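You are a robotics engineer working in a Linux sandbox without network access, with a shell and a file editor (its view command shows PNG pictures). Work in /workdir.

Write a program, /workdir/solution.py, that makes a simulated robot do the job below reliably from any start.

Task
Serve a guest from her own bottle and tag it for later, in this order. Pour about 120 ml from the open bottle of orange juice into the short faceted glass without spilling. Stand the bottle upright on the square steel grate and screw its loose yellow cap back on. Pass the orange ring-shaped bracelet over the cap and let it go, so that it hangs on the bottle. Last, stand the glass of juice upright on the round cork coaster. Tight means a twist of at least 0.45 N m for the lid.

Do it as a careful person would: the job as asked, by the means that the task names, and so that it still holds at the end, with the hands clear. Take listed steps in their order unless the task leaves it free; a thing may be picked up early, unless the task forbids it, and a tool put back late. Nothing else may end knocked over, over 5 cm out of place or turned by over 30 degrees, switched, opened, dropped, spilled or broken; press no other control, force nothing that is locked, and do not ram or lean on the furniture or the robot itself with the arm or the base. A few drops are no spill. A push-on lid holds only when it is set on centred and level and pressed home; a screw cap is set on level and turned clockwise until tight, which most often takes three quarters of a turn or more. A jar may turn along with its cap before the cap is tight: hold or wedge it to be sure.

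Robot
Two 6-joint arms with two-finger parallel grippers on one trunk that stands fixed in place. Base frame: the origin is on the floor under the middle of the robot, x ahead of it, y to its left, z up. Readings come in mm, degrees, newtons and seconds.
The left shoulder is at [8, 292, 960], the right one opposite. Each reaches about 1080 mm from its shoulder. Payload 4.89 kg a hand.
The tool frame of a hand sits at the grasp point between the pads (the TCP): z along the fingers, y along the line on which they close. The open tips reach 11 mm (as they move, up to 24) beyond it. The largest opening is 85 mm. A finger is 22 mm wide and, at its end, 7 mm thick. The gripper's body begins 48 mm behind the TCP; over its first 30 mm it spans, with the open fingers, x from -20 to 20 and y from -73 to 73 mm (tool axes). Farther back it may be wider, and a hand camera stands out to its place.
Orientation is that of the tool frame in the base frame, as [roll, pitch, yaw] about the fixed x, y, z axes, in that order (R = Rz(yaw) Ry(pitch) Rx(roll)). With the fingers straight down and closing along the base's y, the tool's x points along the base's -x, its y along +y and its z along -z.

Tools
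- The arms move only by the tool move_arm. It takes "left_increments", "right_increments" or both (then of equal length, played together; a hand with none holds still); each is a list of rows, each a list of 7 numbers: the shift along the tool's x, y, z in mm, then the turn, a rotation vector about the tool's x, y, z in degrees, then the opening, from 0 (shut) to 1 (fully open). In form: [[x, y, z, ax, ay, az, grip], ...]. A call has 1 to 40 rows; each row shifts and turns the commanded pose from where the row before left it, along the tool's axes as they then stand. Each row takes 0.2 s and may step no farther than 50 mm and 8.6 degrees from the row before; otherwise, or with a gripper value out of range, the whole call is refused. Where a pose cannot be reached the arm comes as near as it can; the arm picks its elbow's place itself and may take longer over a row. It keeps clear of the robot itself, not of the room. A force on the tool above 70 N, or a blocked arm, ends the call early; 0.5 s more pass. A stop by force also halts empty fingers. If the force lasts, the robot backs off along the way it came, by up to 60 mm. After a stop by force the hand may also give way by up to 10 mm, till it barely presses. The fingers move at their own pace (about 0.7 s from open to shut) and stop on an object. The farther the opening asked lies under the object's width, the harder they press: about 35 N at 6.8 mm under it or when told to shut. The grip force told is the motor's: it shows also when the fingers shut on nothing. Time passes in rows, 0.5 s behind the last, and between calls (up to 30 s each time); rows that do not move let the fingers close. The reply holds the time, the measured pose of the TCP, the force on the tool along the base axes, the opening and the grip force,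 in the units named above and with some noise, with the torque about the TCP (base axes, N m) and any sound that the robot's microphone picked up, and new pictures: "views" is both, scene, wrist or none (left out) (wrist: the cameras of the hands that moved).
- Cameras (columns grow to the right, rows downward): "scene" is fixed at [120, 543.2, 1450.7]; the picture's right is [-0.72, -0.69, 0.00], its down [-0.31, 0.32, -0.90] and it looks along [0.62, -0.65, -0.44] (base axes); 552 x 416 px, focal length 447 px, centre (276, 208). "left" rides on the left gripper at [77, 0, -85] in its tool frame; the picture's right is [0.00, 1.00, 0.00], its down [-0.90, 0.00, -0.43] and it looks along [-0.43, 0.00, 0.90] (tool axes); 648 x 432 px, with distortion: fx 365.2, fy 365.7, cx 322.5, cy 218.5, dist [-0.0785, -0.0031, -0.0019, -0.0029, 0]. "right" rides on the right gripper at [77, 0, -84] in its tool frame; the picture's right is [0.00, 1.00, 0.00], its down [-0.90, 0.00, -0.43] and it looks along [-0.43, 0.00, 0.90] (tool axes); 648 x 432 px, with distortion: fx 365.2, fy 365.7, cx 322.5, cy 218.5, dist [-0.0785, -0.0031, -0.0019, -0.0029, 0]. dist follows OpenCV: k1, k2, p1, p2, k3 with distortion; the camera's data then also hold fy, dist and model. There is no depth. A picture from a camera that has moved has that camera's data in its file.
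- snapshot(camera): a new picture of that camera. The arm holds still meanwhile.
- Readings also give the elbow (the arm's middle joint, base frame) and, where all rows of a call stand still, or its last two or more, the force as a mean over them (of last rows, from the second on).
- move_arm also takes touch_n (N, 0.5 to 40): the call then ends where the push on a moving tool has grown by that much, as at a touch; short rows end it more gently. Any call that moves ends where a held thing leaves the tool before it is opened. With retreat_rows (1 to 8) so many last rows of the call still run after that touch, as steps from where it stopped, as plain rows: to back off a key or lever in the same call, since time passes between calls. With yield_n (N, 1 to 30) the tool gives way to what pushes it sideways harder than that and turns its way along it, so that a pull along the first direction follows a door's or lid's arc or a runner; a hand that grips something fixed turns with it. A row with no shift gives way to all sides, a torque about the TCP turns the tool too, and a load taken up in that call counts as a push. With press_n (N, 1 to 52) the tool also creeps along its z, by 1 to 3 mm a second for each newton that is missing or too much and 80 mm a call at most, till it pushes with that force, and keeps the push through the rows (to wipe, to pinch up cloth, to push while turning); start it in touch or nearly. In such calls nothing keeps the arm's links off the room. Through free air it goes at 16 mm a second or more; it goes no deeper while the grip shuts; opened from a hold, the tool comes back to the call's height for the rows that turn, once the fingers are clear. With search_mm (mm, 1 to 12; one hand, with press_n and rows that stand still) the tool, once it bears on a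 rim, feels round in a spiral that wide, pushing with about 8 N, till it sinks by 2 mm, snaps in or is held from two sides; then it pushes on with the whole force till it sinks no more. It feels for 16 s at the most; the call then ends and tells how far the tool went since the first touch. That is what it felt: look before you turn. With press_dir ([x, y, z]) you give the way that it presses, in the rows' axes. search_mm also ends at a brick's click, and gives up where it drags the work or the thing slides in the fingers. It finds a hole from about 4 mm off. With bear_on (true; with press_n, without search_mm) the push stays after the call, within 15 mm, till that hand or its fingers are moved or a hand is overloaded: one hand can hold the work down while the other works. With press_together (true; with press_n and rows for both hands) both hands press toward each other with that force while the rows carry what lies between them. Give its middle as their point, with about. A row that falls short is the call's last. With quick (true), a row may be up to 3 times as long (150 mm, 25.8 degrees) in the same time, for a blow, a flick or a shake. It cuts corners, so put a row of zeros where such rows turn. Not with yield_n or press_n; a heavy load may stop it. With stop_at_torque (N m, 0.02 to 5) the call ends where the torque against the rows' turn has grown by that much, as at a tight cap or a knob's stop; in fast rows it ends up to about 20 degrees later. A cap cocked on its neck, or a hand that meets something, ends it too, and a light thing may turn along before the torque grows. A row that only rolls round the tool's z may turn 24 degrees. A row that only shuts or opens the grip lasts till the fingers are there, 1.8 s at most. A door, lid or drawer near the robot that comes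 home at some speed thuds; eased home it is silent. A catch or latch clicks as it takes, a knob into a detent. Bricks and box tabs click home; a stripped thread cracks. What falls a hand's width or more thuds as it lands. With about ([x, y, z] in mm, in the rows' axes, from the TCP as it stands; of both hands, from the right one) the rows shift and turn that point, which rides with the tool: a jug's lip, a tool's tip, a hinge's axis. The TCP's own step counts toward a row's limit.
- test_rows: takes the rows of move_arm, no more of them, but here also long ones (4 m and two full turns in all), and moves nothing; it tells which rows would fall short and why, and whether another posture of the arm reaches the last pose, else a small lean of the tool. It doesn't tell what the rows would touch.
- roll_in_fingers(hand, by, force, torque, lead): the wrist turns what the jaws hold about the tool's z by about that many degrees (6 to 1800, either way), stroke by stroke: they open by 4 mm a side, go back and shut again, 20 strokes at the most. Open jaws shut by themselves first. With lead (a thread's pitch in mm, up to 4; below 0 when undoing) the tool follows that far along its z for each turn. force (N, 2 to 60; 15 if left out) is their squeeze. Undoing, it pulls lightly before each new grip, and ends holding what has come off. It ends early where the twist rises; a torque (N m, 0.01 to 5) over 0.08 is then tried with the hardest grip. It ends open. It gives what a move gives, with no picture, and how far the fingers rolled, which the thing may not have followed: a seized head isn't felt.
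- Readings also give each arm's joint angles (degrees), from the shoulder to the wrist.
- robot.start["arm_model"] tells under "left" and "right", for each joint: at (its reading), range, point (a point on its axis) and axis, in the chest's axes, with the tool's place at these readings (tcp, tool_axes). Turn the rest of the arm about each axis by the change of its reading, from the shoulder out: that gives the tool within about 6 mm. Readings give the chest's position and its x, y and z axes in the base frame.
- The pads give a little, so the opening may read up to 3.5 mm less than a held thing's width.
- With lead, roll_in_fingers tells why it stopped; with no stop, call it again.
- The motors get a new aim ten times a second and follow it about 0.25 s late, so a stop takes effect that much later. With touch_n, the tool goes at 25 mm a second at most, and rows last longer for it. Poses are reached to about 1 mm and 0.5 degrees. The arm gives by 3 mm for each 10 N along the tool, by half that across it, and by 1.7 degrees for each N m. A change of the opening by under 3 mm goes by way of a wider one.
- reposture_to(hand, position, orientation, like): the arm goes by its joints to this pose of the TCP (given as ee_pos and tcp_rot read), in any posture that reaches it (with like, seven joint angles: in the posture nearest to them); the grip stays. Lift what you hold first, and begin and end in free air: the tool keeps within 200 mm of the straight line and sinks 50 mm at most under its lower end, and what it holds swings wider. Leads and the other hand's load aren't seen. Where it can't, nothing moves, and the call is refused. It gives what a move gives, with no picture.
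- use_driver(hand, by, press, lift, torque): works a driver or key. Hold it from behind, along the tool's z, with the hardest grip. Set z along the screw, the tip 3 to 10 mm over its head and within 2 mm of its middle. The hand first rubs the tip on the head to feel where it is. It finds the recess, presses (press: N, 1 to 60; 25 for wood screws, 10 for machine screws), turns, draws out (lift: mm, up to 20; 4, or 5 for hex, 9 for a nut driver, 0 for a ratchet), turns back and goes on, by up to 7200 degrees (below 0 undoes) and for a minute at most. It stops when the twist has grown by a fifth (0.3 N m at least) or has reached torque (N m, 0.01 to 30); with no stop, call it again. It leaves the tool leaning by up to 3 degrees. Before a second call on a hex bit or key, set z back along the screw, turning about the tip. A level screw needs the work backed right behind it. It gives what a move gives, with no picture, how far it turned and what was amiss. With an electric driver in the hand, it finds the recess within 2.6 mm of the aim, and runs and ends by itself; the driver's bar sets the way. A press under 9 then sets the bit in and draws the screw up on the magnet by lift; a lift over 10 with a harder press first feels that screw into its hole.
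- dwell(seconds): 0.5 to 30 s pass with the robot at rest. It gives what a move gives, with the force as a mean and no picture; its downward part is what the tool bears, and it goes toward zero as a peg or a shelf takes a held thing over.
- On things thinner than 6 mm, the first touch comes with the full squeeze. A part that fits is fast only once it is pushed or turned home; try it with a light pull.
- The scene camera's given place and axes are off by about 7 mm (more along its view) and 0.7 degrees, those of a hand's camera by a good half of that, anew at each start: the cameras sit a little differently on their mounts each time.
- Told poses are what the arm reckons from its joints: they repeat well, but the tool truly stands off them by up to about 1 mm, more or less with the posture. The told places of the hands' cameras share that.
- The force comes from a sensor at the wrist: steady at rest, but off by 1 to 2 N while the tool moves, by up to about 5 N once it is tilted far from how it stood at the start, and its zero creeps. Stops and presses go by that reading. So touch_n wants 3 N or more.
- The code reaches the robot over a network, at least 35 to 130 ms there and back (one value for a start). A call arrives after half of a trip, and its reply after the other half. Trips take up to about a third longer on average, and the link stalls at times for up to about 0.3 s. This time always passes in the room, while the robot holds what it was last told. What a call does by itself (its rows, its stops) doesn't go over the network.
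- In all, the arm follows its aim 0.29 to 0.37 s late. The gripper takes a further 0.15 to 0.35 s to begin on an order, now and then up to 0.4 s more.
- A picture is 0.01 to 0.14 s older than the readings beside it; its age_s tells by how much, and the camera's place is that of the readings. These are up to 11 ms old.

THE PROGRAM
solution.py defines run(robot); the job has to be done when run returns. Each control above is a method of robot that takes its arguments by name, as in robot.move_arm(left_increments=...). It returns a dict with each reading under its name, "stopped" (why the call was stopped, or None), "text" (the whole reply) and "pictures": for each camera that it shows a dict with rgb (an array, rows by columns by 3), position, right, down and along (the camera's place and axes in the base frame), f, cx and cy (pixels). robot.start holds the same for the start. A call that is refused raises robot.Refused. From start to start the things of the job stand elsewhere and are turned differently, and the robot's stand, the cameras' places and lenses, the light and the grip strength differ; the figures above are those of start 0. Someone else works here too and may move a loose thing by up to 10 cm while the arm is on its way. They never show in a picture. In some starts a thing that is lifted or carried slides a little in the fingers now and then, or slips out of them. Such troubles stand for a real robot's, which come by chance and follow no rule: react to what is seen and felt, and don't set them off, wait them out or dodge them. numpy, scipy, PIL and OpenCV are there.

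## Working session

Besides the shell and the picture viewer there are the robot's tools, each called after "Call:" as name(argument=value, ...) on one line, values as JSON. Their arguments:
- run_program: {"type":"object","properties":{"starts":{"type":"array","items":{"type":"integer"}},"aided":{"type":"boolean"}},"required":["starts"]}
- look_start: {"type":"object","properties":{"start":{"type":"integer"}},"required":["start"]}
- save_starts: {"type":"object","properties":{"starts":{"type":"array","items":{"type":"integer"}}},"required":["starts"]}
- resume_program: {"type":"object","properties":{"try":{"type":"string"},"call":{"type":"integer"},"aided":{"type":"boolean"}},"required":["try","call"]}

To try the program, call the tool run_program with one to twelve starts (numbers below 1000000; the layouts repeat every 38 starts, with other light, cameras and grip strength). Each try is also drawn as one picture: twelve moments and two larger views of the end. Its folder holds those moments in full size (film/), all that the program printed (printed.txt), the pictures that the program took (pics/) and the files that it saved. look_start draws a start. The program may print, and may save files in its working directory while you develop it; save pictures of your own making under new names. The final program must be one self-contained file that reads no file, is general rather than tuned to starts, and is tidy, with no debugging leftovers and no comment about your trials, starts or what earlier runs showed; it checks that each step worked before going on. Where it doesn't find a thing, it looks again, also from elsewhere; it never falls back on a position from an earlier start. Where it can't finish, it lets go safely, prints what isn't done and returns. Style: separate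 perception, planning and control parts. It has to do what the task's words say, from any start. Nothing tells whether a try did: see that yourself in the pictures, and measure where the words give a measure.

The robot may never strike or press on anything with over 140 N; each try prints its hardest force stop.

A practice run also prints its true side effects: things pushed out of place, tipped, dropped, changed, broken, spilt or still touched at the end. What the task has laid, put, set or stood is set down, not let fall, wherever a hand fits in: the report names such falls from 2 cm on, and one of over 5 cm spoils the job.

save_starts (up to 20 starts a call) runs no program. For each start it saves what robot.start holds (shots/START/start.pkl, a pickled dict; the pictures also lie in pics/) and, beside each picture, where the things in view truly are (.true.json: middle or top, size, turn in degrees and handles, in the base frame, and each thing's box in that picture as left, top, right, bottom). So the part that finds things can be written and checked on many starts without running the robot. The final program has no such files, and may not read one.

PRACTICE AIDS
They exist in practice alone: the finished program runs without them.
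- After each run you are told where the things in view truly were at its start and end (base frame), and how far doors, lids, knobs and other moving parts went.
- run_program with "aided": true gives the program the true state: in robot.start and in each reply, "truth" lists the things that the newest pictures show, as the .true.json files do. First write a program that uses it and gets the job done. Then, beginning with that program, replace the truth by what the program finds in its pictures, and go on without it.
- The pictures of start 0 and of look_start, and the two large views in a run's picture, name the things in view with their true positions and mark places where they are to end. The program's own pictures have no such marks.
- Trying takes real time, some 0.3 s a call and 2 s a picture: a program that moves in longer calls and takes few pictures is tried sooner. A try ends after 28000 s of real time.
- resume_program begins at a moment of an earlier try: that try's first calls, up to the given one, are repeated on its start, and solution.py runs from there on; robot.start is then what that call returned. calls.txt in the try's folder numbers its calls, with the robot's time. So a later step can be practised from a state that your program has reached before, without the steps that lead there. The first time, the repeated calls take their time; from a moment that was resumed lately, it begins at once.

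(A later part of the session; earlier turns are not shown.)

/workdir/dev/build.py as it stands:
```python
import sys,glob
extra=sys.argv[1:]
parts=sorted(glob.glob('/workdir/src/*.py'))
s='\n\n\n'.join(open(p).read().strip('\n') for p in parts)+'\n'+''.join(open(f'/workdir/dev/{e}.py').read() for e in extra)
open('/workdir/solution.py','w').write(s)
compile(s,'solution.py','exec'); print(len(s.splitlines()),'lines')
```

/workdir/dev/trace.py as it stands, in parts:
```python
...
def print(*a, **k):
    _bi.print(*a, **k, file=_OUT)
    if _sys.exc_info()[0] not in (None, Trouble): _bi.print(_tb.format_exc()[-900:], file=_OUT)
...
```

```bash
cd /workdir; cat src/d_plan_tasks.py
```

```text
# A way to hold a thing: the wrist posture, the tool's pose in the thing's frame, the opening
# before the fingers close, a cost that ranks it, and the sign that the wrist's roll has to keep
# where it is close to its limit and the thing must not be rolled over.
Grip = namedtuple("Grip", "flipped tool opening cost roll", defaults=(0,))
# A grip used by one arm from one heading.
Grasp = namedtuple("Grasp", "cost side grip heading")
Pour = namedtuple("Pour", "cost grasp heading sense watch")
Screw = namedtuple("Screw", "cost side grip first last")
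NO_GRASP = Grasp(np.inf, None, None, None)
NO_POUR = Pour(np.inf, NO_GRASP, None, None, None)

HEADINGS = np.arange(-180.0, 180.0, 5.0)
WIDTH_SLACK = 6.0                   # how far from its width the fingers may stop on a thing
CAMERA_IN_TOOL = np.array([77.0, 0.0, -84.0])
LIFT = 34.0                         # how far a thing is raised before it is carried
AWKWARD = 6.0                       # the cost of a step above which things are better moved first
STEEPEST_TILT = 84.0
RIPPLES = 4.0                       # how much fuller the glass looks while juice runs in
CAP_PLAY = 0.9                      # how far off the neck's middle the cap still goes on
OVER_ALL_THINGS = TABLE + 245
WORK_AREA = (380.0, -560.0), (1200.0, 600.0)


def side_grip(dip, height, back, cost, roll=0):
    return Grip(roll == 0, tool_pose(dip, True, -back, height), FULL_OPENING, cost, roll)


def top_grip(name, dip, camera_up, cost):
    """A grip on a flat thing with the lowest corner of the pads just clear of the counter."""
    tip, sin, cos = tip_reach(WIDTH[name]), math.sin(math.radians(dip)), math.cos(math.radians(dip))
    ahead = 11 * sin - tip * cos - 11 * (dip - 45) / 45
    tool = tool_pose(dip, camera_up, ahead, 2 + tip * sin + 11 * cos)
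    return Grip(False, tool, min(FULL_OPENING, WIDTH[name] + 24), cost)


LEVEL_GRIPS = [side_grip(0, 95, 0, 0.0), side_grip(0, 95, 6, 1.0)]
GRIPS = {
    "bottle": LEVEL_GRIPS + [side_grip(22, 105, 7, 2.0, roll) for roll in (-1, 1)],
    "glass": [side_grip(16, 41, 5, 0.0), side_grip(12, 44, 5, 0.5), side_grip(8, 47, 6, 1.2),
              side_grip(28, 40, 11, 3.0, -1), side_grip(28, 40, 11, 3.0, 1)],
    "cap": [top_grip("cap", 90, False, 0.0), top_grip("cap", 75, False, 1.0), top_grip("cap", 60, False, 2.0),
            top_grip("cap", 45, True, 4.0)],
    "ring": [top_grip("ring", 90, False, 0.0), top_grip("ring", 75, False, 0.5), top_grip("ring", 60, False, 1.0),
             top_grip("ring", 48, True, 2.0), top_grip("ring", 38, True, 3.0)],
}


def approach(name, tool):
    """Tool poses in the thing's frame, from where the hand has a good look up to the grip."""
    if HEIGHT[name] < 20:
        steps = [(0, 0, 75), (0, 0, 35), (0, 0, 0)]
    else:
        steps = [(-125, 0, 50 if name == "bottle" else 35), (-75, 0, 0), (-35, 0, 0), (0, 0, 0)]
    return shift(steps) @ tool


def handling_cost(room, side, name, grip, foot, headings):
    """For each heading, the cost of taking the thing from this spot or leaving it there."""
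    frames = frame(foot, headings)[:, None]
    under = [n for n, p in room.places.items() if n in BASES and foot[2] > TABLE + 3 and gap(p.foot, foot) < RADIUS[n]]
    empty = Stance(side, grip.flipped, grip.opening, None)
    loaded = Stance(side, grip.flipped, WIDTH[name], Load(name, grip.tool))
    room = room.without(name)
    cost = grip.cost + room.without(*under).cost(empty, frames @ approach(name, grip.tool))
    if grip.roll:
        cost[room.models[side].solve(frames[:, 0] @ grip.tool, grip.flipped)[0][:, 5] * grip.roll < 0] = np.inf
    possible = np.isfinite(cost)
    cost[possible] += 0.3 * room.cost(loaded, frames[possible] @ shift(LIFT * UP) @ grip.tool)
    return cost


def plan_grasp(room, side, name, grip, near=None):
    """The best heading, near a given one if any, to take a thing from.

    The bottle is taken by its flats and the bracelet beside its chip.
    """
    place = room.places[name]
    if name == "bottle":
        skew = np.repeat(np.arange(-15.0, 16.0, 5.0), 4)
        headings, extra = wrap(place.yaw + np.tile([0, 90, 180, 270], 7) + skew), (skew / 7) ** 2
    elif name == "ring":
        headings, extra = HEADINGS, np.maximum(0, np.abs(wrap(HEADINGS - place.yaw, 180)) - 40) / 15
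    else:
        headings, extra = HEADINGS, 0.0
    if near is not None:
        turn = np.abs(wrap(headings - near))
        extra = extra + np.where(turn < 16, turn / 50, np.inf)
    return cheapest(room, side, grip, place.foot, headings,
                    handling_cost(room, side, name, grip, place.foot, headings) + extra)


def plan_setting_down(room, side, name, grip, foot, extra=0.0):
    return cheapest(room, side, grip, foot, HEADINGS, handling_cost(room, side, name, grip, foot, HEADINGS) + extra)


def cheapest(room, side, grip, foot, headings, costs):
    """The grasp of least cost; among equals, the one that points most nearly away from the shoulder."""
    costs = costs + np.abs(wrap(headings - bearing(foot - room.models[side].base))) / 300
    best = int(np.argmin(costs))
    return Grasp(costs[best], side, grip, headings[best]) if np.isfinite(costs[best]) else NO_GRASP


def least(plans):
    return min(plans, key=lambda plan: plan.cost)


def plan_move(room, name, foot, sides=SIDES):
    """The grasp with which one arm takes a thing and also gets it to the foot point."""
    def both_ends(side, grip):
        grasp = plan_grasp(room, side, name, grip)
        if not np.isfinite(grasp.cost):
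            return NO_GRASP
        return grasp._replace(cost=grasp.cost + plan_setting_down(room, side, name, grip, foot).cost)

    return least(both_ends(side, grip) for side in sides for grip in GRIPS[name])


def elbow_room(room, name, spots):
    """How far a thing at each of the spots would be from the nearest other one."""
    return np.min([np.linalg.norm(spots[..., :2] - p.foot[:2], axis=-1) - RADIUS[n] - RADIUS[name]
                   for n, p in room.places.items() if n != name], axis=0)


def free_spots(room, name, count=24):
    """Clear spots among the things or between them and the robot's middle, roomy and central ones first."""
    feet = np.array([(600.0, 0.0)] + [p.foot[:2] for p in room.places.values()])
    walls = ConvexHull(feet, qhull_options="QJ").equations
    spots = np.array(list(itertools.product(np.arange(520.0, 1000.0, 30.0), np.arange(-360.0, 361.0, 30.0))))
    spots = spots[(spots @ walls[:, :2].T + walls[:, 2]).max(1) < 40]
    space = elbow_room(room, name, spots)
    rank = np.linalg.norm(spots - (820, 0), axis=1) - 2 * np.minimum(space, 90)
    chosen = []
    for spot in spots[space > 20][np.argsort(rank[space > 20])]:
        if len(chosen) < count and all(gap(spot, c) > 50 for c in chosen):
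            chosen.append(np.append(spot, TABLE))
    return chosen


def plan_relay(room, name, judge, good_enough=4.0):
    """A spot to move a thing to so that the next step, which `judge` prices, becomes possible."""
    best_cost, best_spot = np.inf, None
    for tried, spot in enumerate(free_spots(room, name)):
        move = plan_move(room, name, spot)
        if move.cost < best_cost:
            heading = plan_setting_down(room, move.side, name, move.grip, spot).heading
            after = judge(room.having(name, Place(spot, heading)))
            if move.cost + after < best_cost:
                best_cost, best_spot = move.cost + after, spot
            if after < good_enough / 2:
                break
        if best_spot is not None and tried >= 7:
            break
    return best_cost, best_spot


def pouring_frames(glass, heading, sense, tilts):
    """Poses of the bottle as it tips sideways (sense +1: to the left of the heading) over the glass."""
    tilts = np.asarray(tilts, float)
    rad = np.radians(tilts)
    clear = LIFT + BOTTLE_MOUTH * np.cos(rad) + (37 - MOUTH_RADIUS) * np.sin(rad)
    back = np.interp(tilts, (0, 30, 55, 65), (110, 65, 18, 6))
    lip = np.stack([0 * tilts, -sense * back, np.maximum(clear, HEIGHT["glass"] + 32)], -1)
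    tipped = shift(lip) @ spin((1, 0, 0), -sense * tilts) @ shift((0, -sense * MOUTH_RADIUS, -BOTTLE_MOUTH))
    return frame(glass, np.asarray(heading)[..., None]) @ tipped


def plan_tipping(room, side, grip):
    """Heading and sense of the pour for the arm that has the bottle, and the pose of the hand that watches."""
    glass = room.places["glass"].foot
    room = room.without("bottle")
    pourer = Stance(side, grip.flipped, WIDTH["bottle"], Load("bottle", grip.tool))
    watcher = Stance(other(side), True, FULL_OPENING, None)
    headings = np.arange(-90.0, 91.0, 10.0)
    ways = [(heading, sense) for sense in (1, -1) for heading in headings]
    poses = np.concatenate([pouring_frames(glass, headings, sense, (0, 20, 40, 60, 72, 90)) for sense in (1, -1)])
    poses = poses @ grip.tool
    costs = room.cost(pourer, poses)
    stands = [tool_pose(0, True, -back, 110) for back in (160, 210, 270)]
    posts = np.concatenate([frame(glass, headings) @ stand for stand in stands])
    behind = glass + np.array([90, 130, 170])[:, None, None] * direction(headings)
    clutter = sum((np.linalg.norm((behind - place.foot)[..., :2], axis=-1) < RADIUS[name] + 35).any(0)
                  for name, place in room.places.items() if name in ("cap", "ring", "coaster"))
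    best = NO_POUR
    for i in np.argsort(costs)[:8]:
        if costs[i] >= best.cost:
            break
        heading, sense = ways[i]
        slant = np.cos(np.radians(headings - heading - 90 * sense))
        watch = room.beside(pourer, poses[i]).cost(watcher, posts[:, None]) / 2
        watch += np.tile(slant ** 2 + clutter, 3) + np.repeat((0.0, 0.6, 1.5), len(headings))
        if costs[i] + watch.min() < best.cost:
            best = Pour(costs[i] + watch.min(), None, heading, sense, posts[watch.argmin()])
    return best


def pouring_step(history, portion):
    """How much farther to tip, from the (time, tilt, ml) seen so far; None when it is time to stop."""
    times, tilts, amounts = np.array(history[-4:]).T
    flow = max(0.0, np.polyfit(times, amounts, 1)[0]) if len(times) > 1 else 0.0
    missing = portion + RIPPLES - amounts[-2:].mean() - 0.9 * flow
    if missing < 2:
        return None
    if amounts[-1] < 3:
        return 3.0 if tilts[-1] < 68 else 1.0
    if missing > 35:
        return 0.5 if flow < 6.0 else 0.0
    return 0.4 if flow < 3.0 and np.ptp(tilts[-3:]) == 0 else 0.0


def top_of(room, name):
    return room.places[name].foot + HEIGHT[name] * UP


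def seat_of(room, name):
    return room.places["bottle"].foot + SEAT[name] * UP


def ground_under(room, spot):
    """The point of the counter, grate or coaster below a spot."""
    for name, radius in (("grate", GRATE_SIDE / 2), ("coaster", RADIUS["coaster"] - 5)):
        if name in room.places:
            x, y, _ = transform(np.linalg.inv(frame(*room.places[name])), spot[None])[0]
            if (max(abs(x), abs(y)) if name == "grate" else math.hypot(x, y)) < radius:
                return np.append(spot[:2], TABLE + HEIGHT[name])
    return np.append(spot[:2], TABLE)


def plan_pour(room):
    """The whole pour with the things where they stand, up to the bottle's place on the grate."""
    def with_grip(side, grip):
        grasp = plan_grasp(room, side, "bottle", grip)
        if not np.isfinite(grasp.cost):
            return NO_POUR
        pour = plan_tipping(room, side, grip)
        standing = plan_setting_down(room, side, "bottle", grasp.grip, top_of(room, "grate"))
        return pour._replace(cost=pour.cost + grasp.cost + min(standing.cost, 6.0) / 2, grasp=grasp)

    return least(with_grip(side, grip) for side in SIDES for grip in LEVEL_GRIPS)


def plan_strokes(room, side, grip):
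    """The widest clockwise sweep of headings in which a hand can turn the cap on a bottle."""
    ways = frame(seat_of(room, "cap"), HEADINGS)[:, None] @ shift([(0, 0, -4), (0, 0, 35)]) @ grip.tool
    free = room.without("bottle").cost(Stance(side, False, grip.opening, None), ways) < 4.5
    roll = room.models[side].solve(ways[:, 0], False)[0][:, 5]
    first, steps = None, 0
    for i in np.flatnonzero(free):
        n = 0
        while n < 60 and free[i - n - 1] and abs(roll[i - n - 1] - roll[i - n]) < 30:
            n += 1
        if n > steps:
            first, steps = HEADINGS[i], n
    if steps < 7:
        return Screw(np.inf, side, grip, None, None)
    return Screw(grip.cost + 30 / steps, side, grip, first, first - 5.0 * steps)


def plan_holding(room, side):
    return least(plan_grasp(room, side, "bottle", grip) for grip in LEVEL_GRIPS)


def plan_turning(room, side):
    return least(plan_strokes(room, side, grip) for grip in GRIPS["cap"])


def plan_tightening(room):
    """The grasp that holds the bottle, priced with how well the other hand can then turn the cap."""
    def with_holder(side):
        hold = plan_holding(room, side)
        if not np.isfinite(hold.cost):
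            return NO_GRASP
        pose = frame(room.places["bottle"].foot, hold.heading) @ hold.grip.tool
        turn = plan_turning(room.beside(Stance(side, True, WIDTH["bottle"], None), pose), other(side))
        return hold._replace(cost=hold.cost / 2 + turn.cost)

    return least(with_holder(side) for side in SIDES)


def tightening_costs(room):
    """For each heading that the bottle may be set on the grate at, how awkward it gets to tighten the cap."""
    yaws = np.arange(0.0, 90.0, 15.0)
    costs = [min(plan_tightening(room.having("bottle", Place(top_of(room, "grate"), yaw))).cost, 15.0) for yaw in yaws]
    return np.interp(HEADINGS, yaws, costs, period=90.0)


def peeking_offset(name, tool):
    """Where to hold the cap or the bracelet, from its seat, for the hand's camera to see the neck past it."""
    if name == "cap":
        return min(0.0, -72.0 - transform(tool, CAMERA_IN_TOOL[None])[0, 0]), 0.0, 40.0
    dip = math.degrees(math.atan2(-tool[2, 2], tool[0, 2]))
    return np.interp(dip, (60, 90), (0, 32)), 0.0, np.interp(dip, (50, 60), (85, 128))


def plan_lowering(room, side, name, grip):
    """The heading at which a hand lowers the cap or the bracelet over the bottle's neck."""
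    seat = seat_of(room, name)
    ways = frame(seat, HEADINGS)[:, None] @ shift([(0, 0, 0), (0, 0, 80), peeking_offset(name, grip.tool)]) @ grip.tool
    costs = room.without("bottle", name).cost(Stance(side, False, grip.opening, None), ways)
    return cheapest(room, side, grip, seat, HEADINGS, costs)


def next_peck(misses):
    """Where, from the neck's supposed middle, the cap most likely goes on after it has caught at the misses."""
    spots = grid((0.25, 0.25), 14)
    odds = np.exp(-0.5 * ((spots / (1.3, 0.8)) ** 2).sum(1))
    for miss in misses:
        odds[np.linalg.norm(spots - miss, axis=1) < CAP_PLAY] *= 0.1
    return spots[((cdist(spots, spots) < CAP_PLAY) @ odds).argmax()]


def plan_fetching(room, name):
    """The grasp that picks the cap or the bracelet up, priced with lowering it over the neck."""
    def with_grip(side, grip):
        grasp = plan_grasp(room, side, name, grip)
        if not np.isfinite(grasp.cost):
            return NO_GRASP
        return grasp._replace(cost=grasp.cost + plan_lowering(room, side, name, grip).cost)

    return least(with_grip(side, grip) for side in SIDES for grip in GRIPS[name])


def plan_taking_over(room, side):
    """The steep grip on the cap with which a hand best gets it over the bottle."""
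    return min(GRIPS["cap"][:3], key=lambda grip: grip.cost + plan_lowering(room, side, "cap", grip).cost)


def plan_handovers(room, side, tool, grip):
    """Ways, best first, to pass on a cap that is held upside down: the giver's pose and the taker's approach."""
    spots = np.array(list(itertools.product((520.0, 620.0, 720.0), (-120.0, 0.0, 120.0), (1080.0, 1200.0))))
    turns = np.array(list(itertools.product(np.arange(-180.0, 180.0, 20.0), (65.0, 90.0, 115.0), range(0, 360, 45))))
    turns = spin(UP, turns[:, 0]) @ spin((0, 1, 0), turns[:, 1]) @ spin(UP, turns[:, 2])
    caps = (shift(spots)[:, None] @ turns).reshape(-1, 4, 4)
    giver = Stance(side, False, WIDTH["cap"], Load("cap", tool))
    receiver = Stance(other(side), False, grip.opening, None)
    over = shift(HEIGHT["cap"] * UP) @ spin((1, 1, 0), 180.0)
    receive = caps[:, None] @ over @ approach("cap", grip.tool)
    costs = room.cost(receiver, receive) + (caps[:, 2, 3] - TABLE) / 200
    possible = np.isfinite(costs)
    costs[possible] += room.cost(giver, caps[possible, None] @ shift([(0, 0, 0), (0, 0, 60)]) @ tool)
    for i in np.argsort(costs)[:np.isfinite(costs).sum()]:
        if np.isfinite(room.beside(giver, caps[i] @ tool).cost(receiver, receive[i, None, :1])[0]):
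            yield caps[i] @ tool, receive[i]


def plan_toppling(room, name, wheel):
    """The hand and its way by which an open finger strokes over a flat thing that stands on its edge."""
    options = []
    for side, grip, turn, sense in itertools.product(SIDES, GRIPS[name], (-105, -90, -75, 75, 90, 105), (-1, 1)):
        base, tool = frame(wheel.foot, wheel.yaw + turn), grip.tool.copy()
        tool[:3, 3] = (WIDTH[name] - 2) * UP
        way = base @ shift([(0, 0, 60), (0, 0, 0), (0, 62 * sense, 0), (0, 62 * sense, 60)]) @ tool
        landing = transform(base, np.array([[0, sense * (WIDTH[name] + HEIGHT[name]) / 2, 0]]))[0]
        cost = grip.cost + abs(abs(turn) - 90) / 10 + max(0.0, 4 - elbow_room(room, name, landing) / 10)
        cost += room.without(name).cost(Stance(side, False, FULL_OPENING, None), way[None])[0]
        options.append((cost, side, way))
    cost, side, way = min(options, key=lambda option: option[0])
    return (side, way) if np.isfinite(cost) else (None, None)


def plan_look(room, later, stance, now, target, pitch, distance):
    """Tool poses, best first, from which the hand's camera sees a point about as asked.

    They also suit the room as it will be later, when the other arm has moved on.
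    """
    headings, poses, extra = np.arange(-180.0, 180.0, 15.0), [], []
    for steeper, farther in itertools.product((0, -10, 10, -20), (1.0, 1.25, 0.85, 1.55)):
        tool = tool_pose(pitch + steeper + (-21 if stance.flipped else 21), stance.flipped)
        sight = tool_pose(pitch + steeper, True)[:3, 2]
        tool[:3, 3] = -distance * farther * sight - tool[:3, :3] @ CAMERA_IN_TOOL
        poses.append(frame(target, headings) @ tool)
        extra += [abs(steeper) / 12 + abs(math.log(farther)) * 5] * len(headings)
    poses = np.concatenate(poses)
    costs = later.cost(stance, poses[:, None]) + extra + np.linalg.norm(poses[:, :3, 3] - now[:3, 3], axis=1) / 600
    costs += np.abs(wrap(np.tile(headings, 16) - bearing(target - room.models[stance.side].base))) / 90
    poses, costs = poses[np.isfinite(costs)], costs[np.isfinite(costs)]
    hidden = obstruction(room, poses, target)
    order = np.argsort(costs + 10 * hidden + 4 * obstruction(later, poses, target))
    return poses[order[hidden[order] < 0.5][:6]]


def obstruction(room, poses, target):
    """For each pose of a hand, from 0 to 1, how much the bottle or the other arm hides a target from its camera."""
    balls, cameras = room.balls, transform(poses, CAMERA_IN_TOOL[None])[:, 0]
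    bottle = room.places.get("bottle")
    if bottle and gap(bottle.foot, target) > 60:
        balls = np.vstack([balls, moved_balls(frame(*bottle), load_balls("bottle"))])
    if not len(balls) or not len(cameras):
        return np.zeros(len(cameras))
    rays = target + np.linspace(0.15, 1, 14)[:, None] * (cameras[:, None] - target)
    clear = (cdist(rays.reshape(-1, 3), balls[:, :3]) - balls[:, 3]).reshape(len(cameras), -1, len(balls))
    return np.clip(1 - clear.min((1, 2)) / 60, 0, 1)


def plan_standing_off(room, stance, stops):
    """Poses, nearest first, at which an arm can wait beside the stops on its way."""
    steps = np.vstack([reach * direction(np.arange(0.0, 360.0, 30.0)) for reach in (130.0, 260.0, 390.0)])
    poses = np.concatenate([shift(steps) @ stop for stop in stops])
    detour = sum(np.linalg.norm(poses[:, :3, 3] - stop[:3, 3], axis=1) for stop in stops)
    costs = room.cost(stance, poses[:, None]) + detour / 200
    return poses[np.argsort(costs)[:np.isfinite(costs).sum()]]


def survey_stops(side, round_):
    """Postures and poses from which a hand's camera sees its half of the counter; others for each round."""
    y, forward, turn = ((170, 0, 0), (60, -50, 15), (300, 30, -20), (200, -90, -10))[round_]
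    sign = 1 if side == "left" else -1
    rows = ((False, 430, 1260, 90), (False, 640, 1230, 90), (False, 790, 1200, 70), (True, 620, 1220, 25))
    return [(flipped, frame((x + forward, sign * y - 30, z), sign * turn) @ tool_pose(dip, flipped))
            for flipped, x, z, dip in rows]


def close_to(a, b):
    return np.linalg.norm(a[:3, 3] - b[:3, 3]) < 3 and np.linalg.norm(turn_between(a, b)) < 2


def raised_pose(side, flipped, x, y, z, heading):
    """A pose of the left hand, or its mirror image for the right one."""
    sign = 1 if side == "left" else -1
    return frame((x, sign * y, z), sign * heading) @ tool_pose(20 if flipped else 90, flipped)


def rest_poses(side, flipped):
    """High and close to the shoulder, clear of all things; the later ones make more room for the other arm."""
    rows = (((560, 420, 1280, 25), (470, 540, 1300, 55), (470, 540, 1480, 55)) if flipped else
            ((360, 320, 1290, 0), (330, 330, 1480, 0)))
    return [raised_pose(side, flipped, *row) for row in rows]


def flipping_pose(side, flipped):
    """Where the wrist changes its posture: far enough inward for the shoulder to swing out as it does."""
    return raised_pose(side, flipped, *((600, 320, 1290, 10) if flipped else (400, 240, 1290, 0)))
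```

```bash
cd /workdir; python dev/build.py spy trace; cat dev/spy.py dev/trace.py; python -c "
for s in (2007,2009,1019,1069,1107,1021): print(s,s%38)"
```

```text
2513 lines


# ---- development only: records every call ----
import pickle as _pickle, sys as _sys, time as _time, traceback as _tb
np.set_printoptions(precision=1, suppress=True, linewidth=200)
LOG = []
TRUTH = {}
_KEY = {'bottle': 'bottle', 'glass': 'glass', 'grate': 'grate', 'bracelet': 'ring', 'coaster': 'coaster', 'lid': 'cap'}
def note(**kw):
    LOG.append(dict(call='note', **kw))
class Spy:
    def __init__(s, robot):
        s._r = robot; s.start = robot.start; s.Refused = robot.Refused
        s._take('start', {}, robot.start)
    def _take(s, name, kw, r):
        tags = []; f = _sys._getframe(2)
        while f and len(tags) < 9:
            if f.f_code.co_name == 'run': break
            n = f.f_locals.get('name'); tags.append(f.f_code.co_name + (':' + n if isinstance(n, str) else '')); f = f.f_back
        truth = r.get('truth') or []
        truth = {_KEY.get(t['name'].split()[-1], t['name']): t for t in (truth['things'] if isinstance(truth, dict) else truth)}
        if r.get('pictures'): TRUTH.update(truth)
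        rr = {k: v for k, v in r.items() if k not in ('pictures', 'truth')}
        pics = {c: {k: v for k, v in p.items() if k != 'rgb'} for c, p in (r.get('pictures') or {}).items()}
        LOG.append(dict(call=name, kw=kw, r=rr, pics=pics, truth=truth, tags=tags[::-1], wall=_time.time(), cpu=_time.process_time()))
    def __getattr__(s, name):
        def call(**kw):
            r = getattr(s._r, name)(**kw); s._take(name, kw, r); return r
        return call
_real_run = run
def run(robot):
    try:
        _real_run(Spy(robot))
    except Exception:
        print(_tb.format_exc())
    finally:
        _pickle.dump(LOG, open('log.pkl', 'wb'))
        calls = [e for e in LOG if e['call'] != 'note']
        print('calls', len(calls), 'pics', sum(len(e['pics']) for e in calls), 'wall %.0f cpu %.0f' % (calls[-1]['wall'] - calls[0]['wall'], calls[-1]['cpu'] - calls[0]['cpu']), 'sim', [e['r']['time'] for e in calls if 'time' in e['r']][-1])

WEIGH = False
def _wrap(cls, meth, after):
    f = getattr(cls, meth)
    def g(self, *a, **k):
        r = f(self, *a, **k); after(self, r, *a, **k); return r
    setattr(cls, meth, g)
def _n(): return sum(e['call'] != 'note' for e in LOG) - 1
def _t(b): return '%4.0f #%d' % (b.arms.readings['time'], _n())
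def _err(b, name):
    if name not in TRUTH or name not in b.places: return ''
    p, t = b.places[name], TRUTH[name]
    return 'err %s' % (p.foot[:2] - t['centre'][:2]) + (' yaw %.0f' % wrap(p.yaw - t['yaw'], 90) if name == 'bottle' else '') + (' TILT %s' % t['tilt'] if t.get('tilt', 0) > 2 else '')
def _spot(b, r, side, name, *a, **k):
    note(what='spot', name=name, place=tuple(b.places[name]), off=r, juice=b.juice, n=_n())
    print(_t(b), 'spot', side[0], name, 'off %.1f' % r, _err(b, name), 'MOVED?' if r > 12 else '')
_wrap(Bench, 'spot', _spot)
_wrap(Bench, 'search_counter', lambda b, r, name, views: print(_t(b), 'found', name, b.places[name].foot, _err(b, name)))
_wrap(Bench, 'seize', lambda b, r, name, plan: print(_t(b), 'seized', name, r[0], 'dip %.0f' % math.degrees(math.asin(min(1, -r[1][2, 2]))), 'width', b.arms.width(r[0]), 'force', b.arms.readings[r[0] + '_grasp_force']))
def _hold(b, r, side):
    name = b.arms.load[side].name; note(what='hold', side=side, load=tuple(b.arms.load[side]), n=_n())
    t = LOG[-2]['truth'].get(name) if 'truth' in LOG[-2] else None
    if t:
        P = b.held_pose(side); d = np.array(t['centre']) - (P[:3, 3] + P[:3, 2] * t['size'][2] / 2); tilt = math.degrees(math.acos(np.clip(P[2, 2], -1, 1)))
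        print(_t(b), 'hold', name, 'true-believed', d, 'tilt %s/%.0f' % (t['tilt'], tilt), '' if r else 'BADLY', 'SLID?' if np.linalg.norm(d) > 4 or abs(t['tilt'] - tilt) > 2.5 else '')
_wrap(Bench, 'follow_slide', _hold)
_wrap(Bench, 'survey', lambda b, r: note(what='mounts', mounts=b.mounts))
_ps = pouring_step
def pouring_step(history, portion):
    r = _ps(history, portion); print(' %.1f:%.0f' % history[-1][1:], end='' if r is not None else '\n'); return r
def _weigh(arms, side):
    arms.wait(1.0); arms.wait(2.5); return arms.force(side)[2]
if WEIGH:
    _reach = Bench.reach
    def _reach2(b, name, grasp):
        r = _reach(b, name, grasp)
        if r is not None and name in VESSELS: b.w0 = _weigh(b.arms, grasp.side)
        return r
    Bench.reach = _reach2
    _take = Bench.take
    def _take2(b, name, plan):
        had = b.hand_with(name); side = _take(b, name, plan)
        if not had and name in VESSELS: print('WEIGHT lifted %s %.0f g, seen %.0f' % (name, (b.w0 - _weigh(b.arms, side)) / 9.81 * 1000, b.juice))
        return side
    Bench.take = _take2
    _lower = Bench.lower
    def _lower2(b, side):
        if b.arms.load[side].name in VESSELS: b.w0 = _weigh(b.arms, side)
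        return _lower(b, side)
    Bench.lower = _lower2
    _ls = Bench.let_stand
    def _ls2(b, side):
        name = b.arms.load[side].name; _ls(b, side)
        if name in VESSELS: print('WEIGHT stood %s %.0f g, seen %.0f' % (name, (_weigh(b.arms, side) - b.w0) / 9.81 * 1000, b.juice))
    Bench.let_stand = _ls2
_np = next_peck
def next_peck(misses):
    r = _np(misses); print('peck aim', r, 'after', np.array(misses[-1:])); return r
_rel = Bench.release
def _rel2(b, side):
    name = b.arms.load[side].name
    if name in SEAT and 'bottle' in b.places:
        P = b.held_pose(side); print(_t(b), 'release', name, 'at', P[:3, :3].T @ (P[:3, 3] - seat_of(b.room(), name)))
    _rel(b, side)
Bench.release = _rel2
def _true(name): return TRUTH[name]['centre'] + [TRUTH[name]['tilt']] if name in TRUTH else ''
_wrap(Job, 'centre_on_neck', lambda j, r, view: print(_t(j.bench), 'collar', _err(j.bench, 'bottle')))
_wrap(Job, 'centre_on_cap', lambda j, r, view, h: print(_t(j.bench), 'cap seen, score %.2f' % refine(LOOKS['cap'], [view], Place(seat_of(j.bench.room(), 'cap') + h * UP, 0.0))[1], _err(j.bench, 'bottle'), _true('cap')))
_wrap(Arms, 'screw', lambda a, r, side, point, degrees, until=None: print('  screw %.0f%s tz %.2f z %.1f roll %.0f' % (degrees, ' STOP' if r else '', a.twist(side, point), a.pose(side)[2, 3], a.roll(side)), a.force(side)))
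_lts = looks_the_same
def looks_the_same(before, after, name, foot):
    points = foot + np.insert(grid((2.0, 2.0), int(0.45 * RADIUS[name]) + 4), 2, HEIGHT[name], axis=1)
    a, b = (view.sample(fine_detail, points) for view in (before, after)); seen = np.isfinite(a + b)
    r = _lts(before, after, name, foot); print('same?', name, r, 'seen %.2f corr %.2f' % (seen.mean(), np.corrcoef(a[seen], b[seen])[0, 1] if seen.sum() > 9 else 0), '' if r else 'MOVED?'); return r
_lob = lies_on_bottle
def lies_on_bottle(name, view, foot):
    r = _lob(name, view, foot); p, s = refine(LOOKS[name], [view], Place(foot + SEAT[name] * UP, 0.0)); print('on bottle?', name, r, 'score %.2f off %.1f' % (s, gap(p.foot, foot))); return r
_iud = is_upside_down
def is_upside_down(view, cap):
    r = _iud(view, cap); print('upside down?', r, _true('cap')); return r
def _step(f):
    def g(j):
        b = j.bench
        note(what='state', step=f.__name__, n=_n(), places={k: tuple(v) for k, v in b.places.items()}, mounts=dict(b.mounts), juice=b.juice,
             load={k: v and tuple(v) for k, v in b.arms.load.items()}, command=dict(b.arms.command), achieved=set(j.achieved))
        print(_t(b), '=====', f.__name__, 'juice %.0f' % b.juice); return f(j)
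    return g
for _m in ('pour', 'stand_bottle', 'set_cap_on', 'tighten_cap', 'hang_bracelet', 'serve_glass', 'leave'): setattr(Job, _m, _step(getattr(Job, _m)))
SETBACKS = 3
import io as _io, builtins as _bi
_OUT = _io.StringIO()
def print(*a, **k):
    _bi.print(*a, **k, file=_OUT)
    if _sys.exc_info()[0] not in (None, Trouble): _bi.print(_tb.format_exc()[-900:], file=_OUT)
_run2 = run
def run(robot):
    try: _run2(robot)
    finally:
        s = _OUT.getvalue(); open('trace.txt', 'w').write(s)
        _bi.print('\n'.join([l[:160] for l in s.splitlines() if any(w in l for w in ('Setback', 'Not done', 'While', 'MOVED', 'SLID', 'TILT', 'Error', 'File', 'calls', 'leave', 'WEIGHT'))][-9:]))
2007 31
2009 33
1019 31
1069 5
1107 5
1021 33
```

Call:
run_program(starts=[2007,2009,1019,1069,1107,1021], aided=true)

```text
start 2007: the program ran to its end; ended at 1055 s after 581 calls; force stops 0; side effects: none; picture: runs/027_start2007/film.png
truly, at the start (base frame, mm): orange juice bottle middle [837.0, 147.0, 1016.0], turned 159.0 degrees; faceted glass middle [1001.0, 121.0, 945.0], turned -165.0 degrees; drip tray grate middle [529.0, 45.0, 907.0], turned 94.0 degrees; guest bracelet middle [833.0, -379.0, 907.0], turned -8.0 degrees; coaster middle [823.0, 283.0, 903.0], turned 65.0 degrees
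truly, at the end (base frame, mm): orange juice bottle middle [525.0, 49.0, 1030.0], turned 143.0 degrees; faceted glass middle [1001.0, 121.0, 945.0], turned -165.0 degrees; drip tray grate middle [529.0, 45.0, 907.0], turned 94.0 degrees; guest bracelet middle [523.0, 49.0, 1101.0], turned 23.0 degrees; coaster middle [823.0, 283.0, 903.0], turned 65.0 degrees; lid middle [525.0, 49.0, 1143.0], turned 22.0 degrees
 383 #214 spot l glass off inf err [ 0.4 -1.6] MOVED?
Setback: the glass is nowhere to be seen.
Setback: the glass is nowhere to be seen.
Setback: the glass is nowhere to be seen.
Setback: the glass is nowhere to be seen.
1047 #577 ===== leave juice 286
Not done: stand the bottle on the grate.
Not done: stand the glass on the coaster.
calls 582 pics 185 wall 2289 cpu 90 sim 1054.7

start 2009: the program ran to its end; ended at 421 s after 266 calls; force stops 0; side effects: none; picture: runs/027_start2009/film.png
truly, at the start (base frame, mm): orange juice bottle middle [827.0, 29.0, 1016.0], turned -72.0 degrees; faceted glass middle [936.0, 192.0, 945.0], turned -151.0 degrees; drip tray grate middle [610.0, -33.0, 907.0], turned 141.0 degrees; guest bracelet middle [811.0, -367.0, 907.0], turned -138.0 degrees; coaster middle [1069.0, 243.0, 903.0], turned -78.0 degrees
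truly, at the end (base frame, mm): orange juice bottle middle [608.0, -30.0, 1030.0], turned -59.0 degrees; faceted glass middle [1064.0, 239.0, 951.0], turned -146.0 degrees; drip tray grate middle [610.0, -33.0, 907.0], turned 141.0 degrees; guest bracelet middle [607.0, -32.0, 1101.0], turned -18.0 degrees; coaster middle [1069.0, 243.0, 903.0], turned -78.0 degrees; lid middle [608.0, -30.0, 1143.0], turned 19.0 degrees
truly, parts that move: lane six cup carrier slides from 0 (shut) to 607 (open) mm: 0 at the start, 0 to 0 on the way, 0 at the end
 410 #260 ===== leave juice 119
calls 267 pics 101 wall 1459 cpu 25 sim 421.0

start 1019: the program ran to its end; ended at 422 s after 268 calls; force stops 0; side effects: none; picture: runs/027_start1019/film.png
truly, at the start (base frame, mm): orange juice bottle middle [837.0, 147.0, 1016.0], turned 159.0 degrees; faceted glass middle [1001.0, 121.0, 945.0], turned -165.0 degrees; drip tray grate middle [529.0, 45.0, 907.0], turned 94.0 degrees; guest bracelet middle [833.0, -379.0, 907.0], turned -8.0 degrees; coaster middle [823.0, 283.0, 903.0], turned 65.0 degrees
truly, at the end (base frame, mm): orange juice bottle middle [525.0, 43.0, 1030.0], turned 142.0 degrees; faceted glass middle [824.0, 284.0, 951.0], turned -160.0 degrees; drip tray grate middle [529.0, 45.0, 907.0], turned 94.0 degrees; guest bracelet middle [525.0, 42.0, 1100.0], turned 22.0 degrees; coaster middle [823.0, 282.0, 903.0], turned 65.0 degrees; lid middle [525.0, 43.0, 1143.0], turned 23.0 degrees
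 410 #262 ===== leave juice 121
calls 269 pics 105 wall 1601 cpu 25 sim 422.1

start 1069: the program ran to its end; ended at 388 s after 234 calls; force stops 0; side effects: none; picture: runs/027_start1069/film.png
truly, at the start (base frame, mm): orange juice bottle middle [970.0, -402.0, 1016.0], turned -17.0 degrees; faceted glass middle [971.0, -57.0, 945.0], turned -71.0 degrees; drip tray grate middle [654.0, -43.0, 907.0], turned 112.0 degrees; guest bracelet middle [1060.0, -245.0, 907.0], turned -93.0 degrees; coaster middle [681.0, 189.0, 903.0], turned 78.0 degrees
truly, at the end (base frame, mm): orange juice bottle middle [653.0, -40.0, 1030.0], turned 33.0 degrees; faceted glass middle [683.0, 189.0, 951.0], turned -77.0 degrees; drip tray grate middle [654.0, -43.0, 907.0], turned 112.0 degrees; guest bracelet middle [651.0, -41.0, 1101.0], turned -63.0 degrees; coaster middle [682.0, 189.0, 903.0], turned 78.0 degrees; lid middle [653.0, -40.0, 1143.0], turned 19.0 degrees
Setback: the right arm was stopped in row 9 (right hand): the held thing left the tool; the commanded pose is now the measured one.
 364 #222 hold glass true-believed [2.9 0.8 4.5] tilt 1/0  SLID?
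 377 #228 ===== leave juice 119
calls 235 pics 92 wall 1466 cpu 20 sim 388.0

start 1107: the program ran to its end; ended at 366 s after 231 calls; force stops 0; side effects: none; picture: runs/027_start1107/film.png
truly, at the start (base frame, mm): orange juice bottle middle [970.0, -402.0, 1016.0], turned -17.0 degrees; faceted glass middle [971.0, -57.0, 945.0], turned -71.0 degrees; drip tray grate middle [654.0, -43.0, 907.0], turned 112.0 degrees; guest bracelet middle [1060.0, -245.0, 907.0], turned -93.0 degrees; coaster middle [681.0, 189.0, 903.0], turned 78.0 degrees
truly, at the end (base frame, mm): orange juice bottle middle [656.0, -41.0, 1030.0], turned 31.0 degrees; faceted glass middle [682.0, 190.0, 951.0], turned -80.0 degrees; drip tray grate middle [654.0, -43.0, 907.0], turned 112.0 degrees; guest bracelet middle [653.0, -42.0, 1101.0], turned -66.0 degrees; coaster middle [681.0, 189.0, 903.0], turned 78.0 degrees; lid middle [656.0, -41.0, 1143.0], turned 23.0 degrees
 256 #178 spot r ring off inf err [ 87.7 -15.8] MOVED?
 353 #225 ===== leave juice 111
calls 232 pics 93 wall 1433 cpu 20 sim 365.8

start 1021: the program ran to its end; ended at 332 s after 222 calls; force stops 0; side effects: none; picture: runs/027_start1021/film.png
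truly, at the start (base frame, mm): orange juice bottle middle [827.0, 29.0, 1016.0], turned -72.0 degrees; faceted glass middle [936.0, 192.0, 945.0], turned -151.0 degrees; drip tray grate middle [610.0, -33.0, 907.0], turned 141.0 degrees; guest bracelet middle [811.0, -367.0, 907.0], turned -138.0 degrees; coaster middle [1069.0, 243.0, 903.0], turned -78.0 degrees
truly, at the end (base frame, mm): orange juice bottle middle [608.0, -29.0, 1030.0], turned -56.0 degrees; faceted glass middle [1069.0, 242.0, 951.0], turned -146.0 degrees; drip tray grate middle [610.0, -33.0, 907.0], turned 141.0 degrees; guest bracelet middle [607.0, -26.0, 1102.0], turned -158.0 degrees; coaster middle [1069.0, 243.0, 903.0], turned -78.0 degrees; lid middle [608.0, -29.0, 1143.0], turned 18.0 degrees
truly, parts that move: lane six cup carrier slides from 0 (shut) to 607 (open) mm: 0 at the start, 0 to 0 on the way, 0 at the end
 322 #216 ===== leave juice 116
calls 223 pics 89 wall 1376 cpu 18 sim 332.3
```

```bash
cd /workdir; cut -c1-220 runs/027_start2007/trace.txt | head -90; cat dev/v.py
```

```text
  36 #24 found bottle [836.4 143.5 900. ] err [-0.6 -3.5] yaw -4
  36 #24 found grate [525.   50.5 900. ] err [-4.   5.5]
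  36 #24 found coaster [822.7 279.5 900. ] err [-0.3 -3.5]
  36 #24 found cap [723.5 -51.  900. ] err [-1.5 -1. ]
  36 #24 found ring [ 835.8 -375.   900. ] err [2.8 4. ]
 185 #102 found glass [997.6 116.  900. ] err [-3.4 -5. ]
 185 #102 ===== pour juice 0
 192 #104 spot l bottle off 4.6 err [1.2 0.7] yaw -4 
 194 #106 spot l bottle off 1.1 err [ 0.9 -0.3] yaw -4 
 200 #109 seized bottle left dip -0 width 72.7 force 28.8
 203 #111 hold bottle true-believed [-0.4  0.5  0.3] tilt 0/0  
 206 #113 spot r glass off 5.4 err [ 0.7 -1.6] 
 210 #115 hold bottle true-believed [ 0.  -0.3 -0.3] tilt 0/0  
 211 #117 spot r glass off 0.3 err [ 0.4 -1.6] 
 60.0:0 215 #120 hold bottle true-believed [-1.  -0.4 -0.1] tilt 60/60  
 63.0:0 66.0:0 69.0:0 70.0:0 219 #129 hold bottle true-believed [-1.1  0.6  0.3] tilt 70/70  
 71.0:0 72.0:0 73.0:287
The glass holds about 286 ml.
 232 #139 ===== stand_bottle juice 286
 235 #141 spot r grate off 13.3 err [-4.   5.5] MOVED?
 241 #143 hold bottle true-believed [-0.5  0.4  0.2] tilt 0/0  
same? grate True seen 0.59 corr 0.72 
same? grate True seen 0.47 corr 0.70 
 252 #149 spot l bottle off 1.1 err [0.1 0.1] yaw -3 
 252 #149 ===== set_cap_on juice 286
 266 #154 spot r cap off 1.2 err [-0.6 -0.2] 
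 268 #156 spot r cap off 0.1 err [-0.5 -0.2] 
 273 #159 seized cap right dip 90 width 40.3 force 28.7
 275 #161 hold cap true-believed [0.  0.  1.1] tilt 0/0  
upside down? False [725.0, -50.0, 943.0, 0]
 281 #163 hold cap true-believed [-0.2 -0.1  1.3] tilt 0/0  
 281 #163 collar err [0.1 0.6] yaw -3
 283 #165 hold cap true-believed [-0.6 -0.3  1.3] tilt 1/0  
 283 #165 collar err [0.1 0.1] yaw -3
peck aim [0. 0.] after []
 287 #167 release cap at [-0.6  0.1 -1.5]
on bottle? cap True score 0.67 off 2.3
 291 #170 ===== tighten_cap juice 286
 297 #173 spot l bottle off 1.0 err [ 2.1 -0.3] yaw -3 
 300 #175 spot l bottle off 1.3 err [ 1.1 -1. ] yaw -3 
 306 #178 seized bottle left dip -0 width 73.2 force 28.6
 311 #180 cap seen, score 0.65 err [ 1.1 -0.6] yaw -3 [524.0, 49.0, 1146.0, 0]
  screw 190 tz 0.01 z 1161.2 roll 44 [-3.3  0.4  5.7]
  screw 110 STOP tz -0.34 z 1160.7 roll 102 [-0.6  2.3  1. ]
  screw 4 tz 0.36 z 1160.7 roll 105 [-1.1  1.1 -0.1]
  screw 4 tz 0.45 z 1160.6 roll 109 [-1.3  0.1 -0.3]
  screw 4 tz 0.60 z 1160.6 roll 112 [-1.4  0.   0.1]
  screw 4 tz 0.72 z 1160.6 roll 116 [-1.   0.4  0.3]
The cap is tightened with 0.72 N m.
 340 #193 cap seen, score 0.68 err [0.1 0.4] yaw -3 [525.0, 49.0, 1143.0, 0]
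 340 #193 ===== hang_bracelet juice 286
 348 #196 spot r ring off 3.1 err [0.4 1.9] 
 350 #198 spot r ring off 0.5 err [0.2 1.4] 
 355 #201 seized ring right dip 90 width 69.1 force 28.4
 357 #203 hold ring true-believed [ 1.6  1.7 -0.9] tilt 0/0  
 364 #205 hold ring true-believed [-0.2  2.4 -0.9] tilt 0/0  
 364 #205 cap seen, score 0.67 err [ 0.1 -0.1] yaw -3 [525.0, 49.0, 1143.0, 0]
 372 #208 release ring at [-0.3 -0.7  5.4]
on bottle? ring True score 0.10 off 3.7
 376 #211 ===== serve_glass juice 286
 383 #214 spot l glass off inf err [ 0.4 -1.6] MOVED?
Setback: the glass is nowhere to be seen.
Setback: the glass is nowhere to be seen.
 720 #397 found bottle [526.2  48.9 914. ] err [ 1.2 -0.1] yaw -2
Setback: the glass is nowhere to be seen.
 891 #490 found bottle [526.   51.4 914. ] err [1.  2.4] yaw 2
Setback: the glass is nowhere to be seen.
1047 #577 ===== leave juice 286
Not done: stand the bottle on the grate.
Not done: stand the glass on the coaster.
calls 582 pics 185 wall 2289 cpu 90 sim 1054.7
import pickle,json,sys,glob,time,warnings
for f in ('a_base','b_see_core','b_see_things'): exec(open(f'/workdir/src/{f}.py').read())
np.set_printoptions(precision=3,suppress=True,linewidth=200)
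def toolof(r,c):
    T=shift(r[c+'_ee_pos']); T[:3,:3]=Rotation.from_euler('xyz',r[c+'_tcp_rot'],degrees=True).as_matrix(); return T
def oldlog(run):
    out=[]
    for e in pickle.load(open(f'/workdir/runs/{run}/log.pkl','rb')):
        for c,p in e['r']['pictures'].items():
            if c!='scene': out.append((c,p,toolof(e['last'],c),e['last'][c+'_grip_width'],e['tag']))
    return out
def upright(v,xy,z0,z1,half,k=4,img=None,foot=900):
    d=unit(np.r_[np.array(xy[:2])-v.eye[:2],0]); r=np.cross(d,UP)
    a,z=np.meshgrid(np.arange(-half,half,1/k),np.arange(z1,z0,-1/k))
    u,w=v.project(np.r_[xy[:2],foot]+a[...,None]*r+z[...,None]*UP)
    im=cv2.remap((v.rgb if img is None else img).astype(np.uint8),u.astype(np.float32),w.astype(np.float32),cv2.INTER_CUBIC)
    for zz in range(int(z0),int(z1)):
        if zz%10==0:
            y=int((z1-zz)*k); cv2.line(im,(0,y),(12,y),(255,255,255)); cv2.putText(im,str(zz),(14,y+3),0,0.35,(255,255,0))
    for aa in range(-half,half):
        if aa%10==0: x=int((aa+half)*k); cv2.line(im,(x,0),(x,10),(255,255,255)); cv2.line(im,(x,im.shape[0]-10),(x,im.shape[0]),(255,255,255))
    return im
def crop(v,centre,half_mm,size=400,img=None,pts=None,gain=1.0,label=None):
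    u,w=v.project(np.asarray(centre,float)); h=half_mm/v.pixel_size(np.asarray(centre,float)); k=size/2/h
    A=np.array([[k,0,size/2-k*u],[0,k,size/2-k*w]],float)
    im=cv2.warpAffine(np.clip((v.rgb if img is None else img)*gain,0,255).astype(np.uint8),A,(size,size),flags=cv2.INTER_CUBIC)
    if pts is not None:
        pu,pw=v.project(pts.reshape(-1,3))
        for a,b in zip(pu,pw):
            if np.isfinite(a+b): cv2.circle(im,(int((a*k+A[0,2])*16),int((b*k+A[1,2])*16)),14,(0,255,0),-1,cv2.LINE_AA,4)
    if label: cv2.putText(im,str(label),(3,12),0,0.4,(255,255,0))
    return im
def stretch(im,g=9):
    f=(im[...,0]+im[...,1])/2; f=f-cv2.GaussianBlur(f,(0,0),6); return np.repeat(np.clip(128+f*g,0,255)[...,None],3,2)
def hcat(ims):
    h=max(i.shape[0] for i in ims); return np.hstack([cv2.copyMakeBorder(i,0,h-i.shape[0],0,2,cv2.BORDER_CONSTANT) for i in ims])
def tile(ims,cols):
    rows=[hcat(ims[i:i+cols]) for i in range(0,len(ims),cols)]; w=max(r.shape[1] for r in rows)
    return np.vstack([cv2.copyMakeBorder(r,0,2,0,w-r.shape[1],cv2.BORDER_CONSTANT) for r in rows])
def show(im,name='m'): cv2.imwrite(f'/workdir/dev/{name}.png',np.ascontiguousarray(im[:,:,::-1]).astype(np.uint8))

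_LOGS={}
def load(run):
    """calls of a run; each picture gets its file, tool pose and opening"""
    if run in _LOGS: return _LOGS[run]
    d=f'/workdir/runs/{run}'; L=pickle.load(open(d+'/log.pkl','rb'))
    files=[f for f in sorted(glob.glob(d+'/pics/*.png')) if not f.split('/')[-1].startswith('000_')]
    last=None; T={}; k=0; n=-1
    for e in L:
        if e['call']=='note': continue
        n+=1; e['n']=n
        if 'left_ee_pos' in e['r']: last=e['r']
        e['last']=last
        if e['pics']: T={**T,**e['truth']}
        e['known']=T
        for c,p in sorted(e['pics'].items()):
            if e['call']=='start': p['file']=d+f'/pics/000_{c}.png'
            else: p['file']=files[k]; k+=1; assert p['file'].endswith(c+'.png'),(p['file'],c)
    _LOGS[run]=L; return L
def viewof(e,c=None,mount=None):
    c=c or next(iter(e['pics'])); p=dict(e['pics'][c]); p['rgb']=cv2.imread(p['file'])[:,:,::-1]; T=toolof(e['last'],c)
    v=View(p,T,e['last'][c+'_grip_width'],told_mount(p,T) if mount is None else mount); v.side=c; v.e=e; return v
def shots(run): return [e for e in load(run) if e['call']=='snapshot' and 'scene' not in e['pics']]
def feet(e):
    out={}
    for n,t in e['known'].items():
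        if n in HEIGHT: out[n]=Place(np.array([*t['centre'][:2],t['foot_top_z'][0]]),t['yaw']+(90 if n=='ring' else 0))
    return out
def mounts(run):
    S=shots(run); out={}
    for c in SIDES:
        vs=[viewof(e) for e in S if c in e['pics'] and e['last'][c+'_grip_width']>84.5][:5]
        if vs: e=load(run)[0]; out[c]=mount_from_pads(vs,told_mount(e['pics'][c],toolof(e['r'],c)))
    return out
def views(run):
    import os
    f=f'/workdir/runs/{run}/mounts2.pkl'
    if not os.path.exists(f): pickle.dump(mounts(run),open(f,'wb'))
    M=pickle.load(open(f,'rb'))
    return [viewof(e,None,M[next(iter(e['pics']))]) for e in shots(run)]
def visible(v,p,m=30):
    u,w=v.project(np.asarray(p,float)); return m<u<648-m and m<w<432-m and not v.hidden[int(w),int(u)]
def brightness(rgb): return np.log(smooth(rgb[..., 0] + rgb[..., 1], 0.6) + 20)
```

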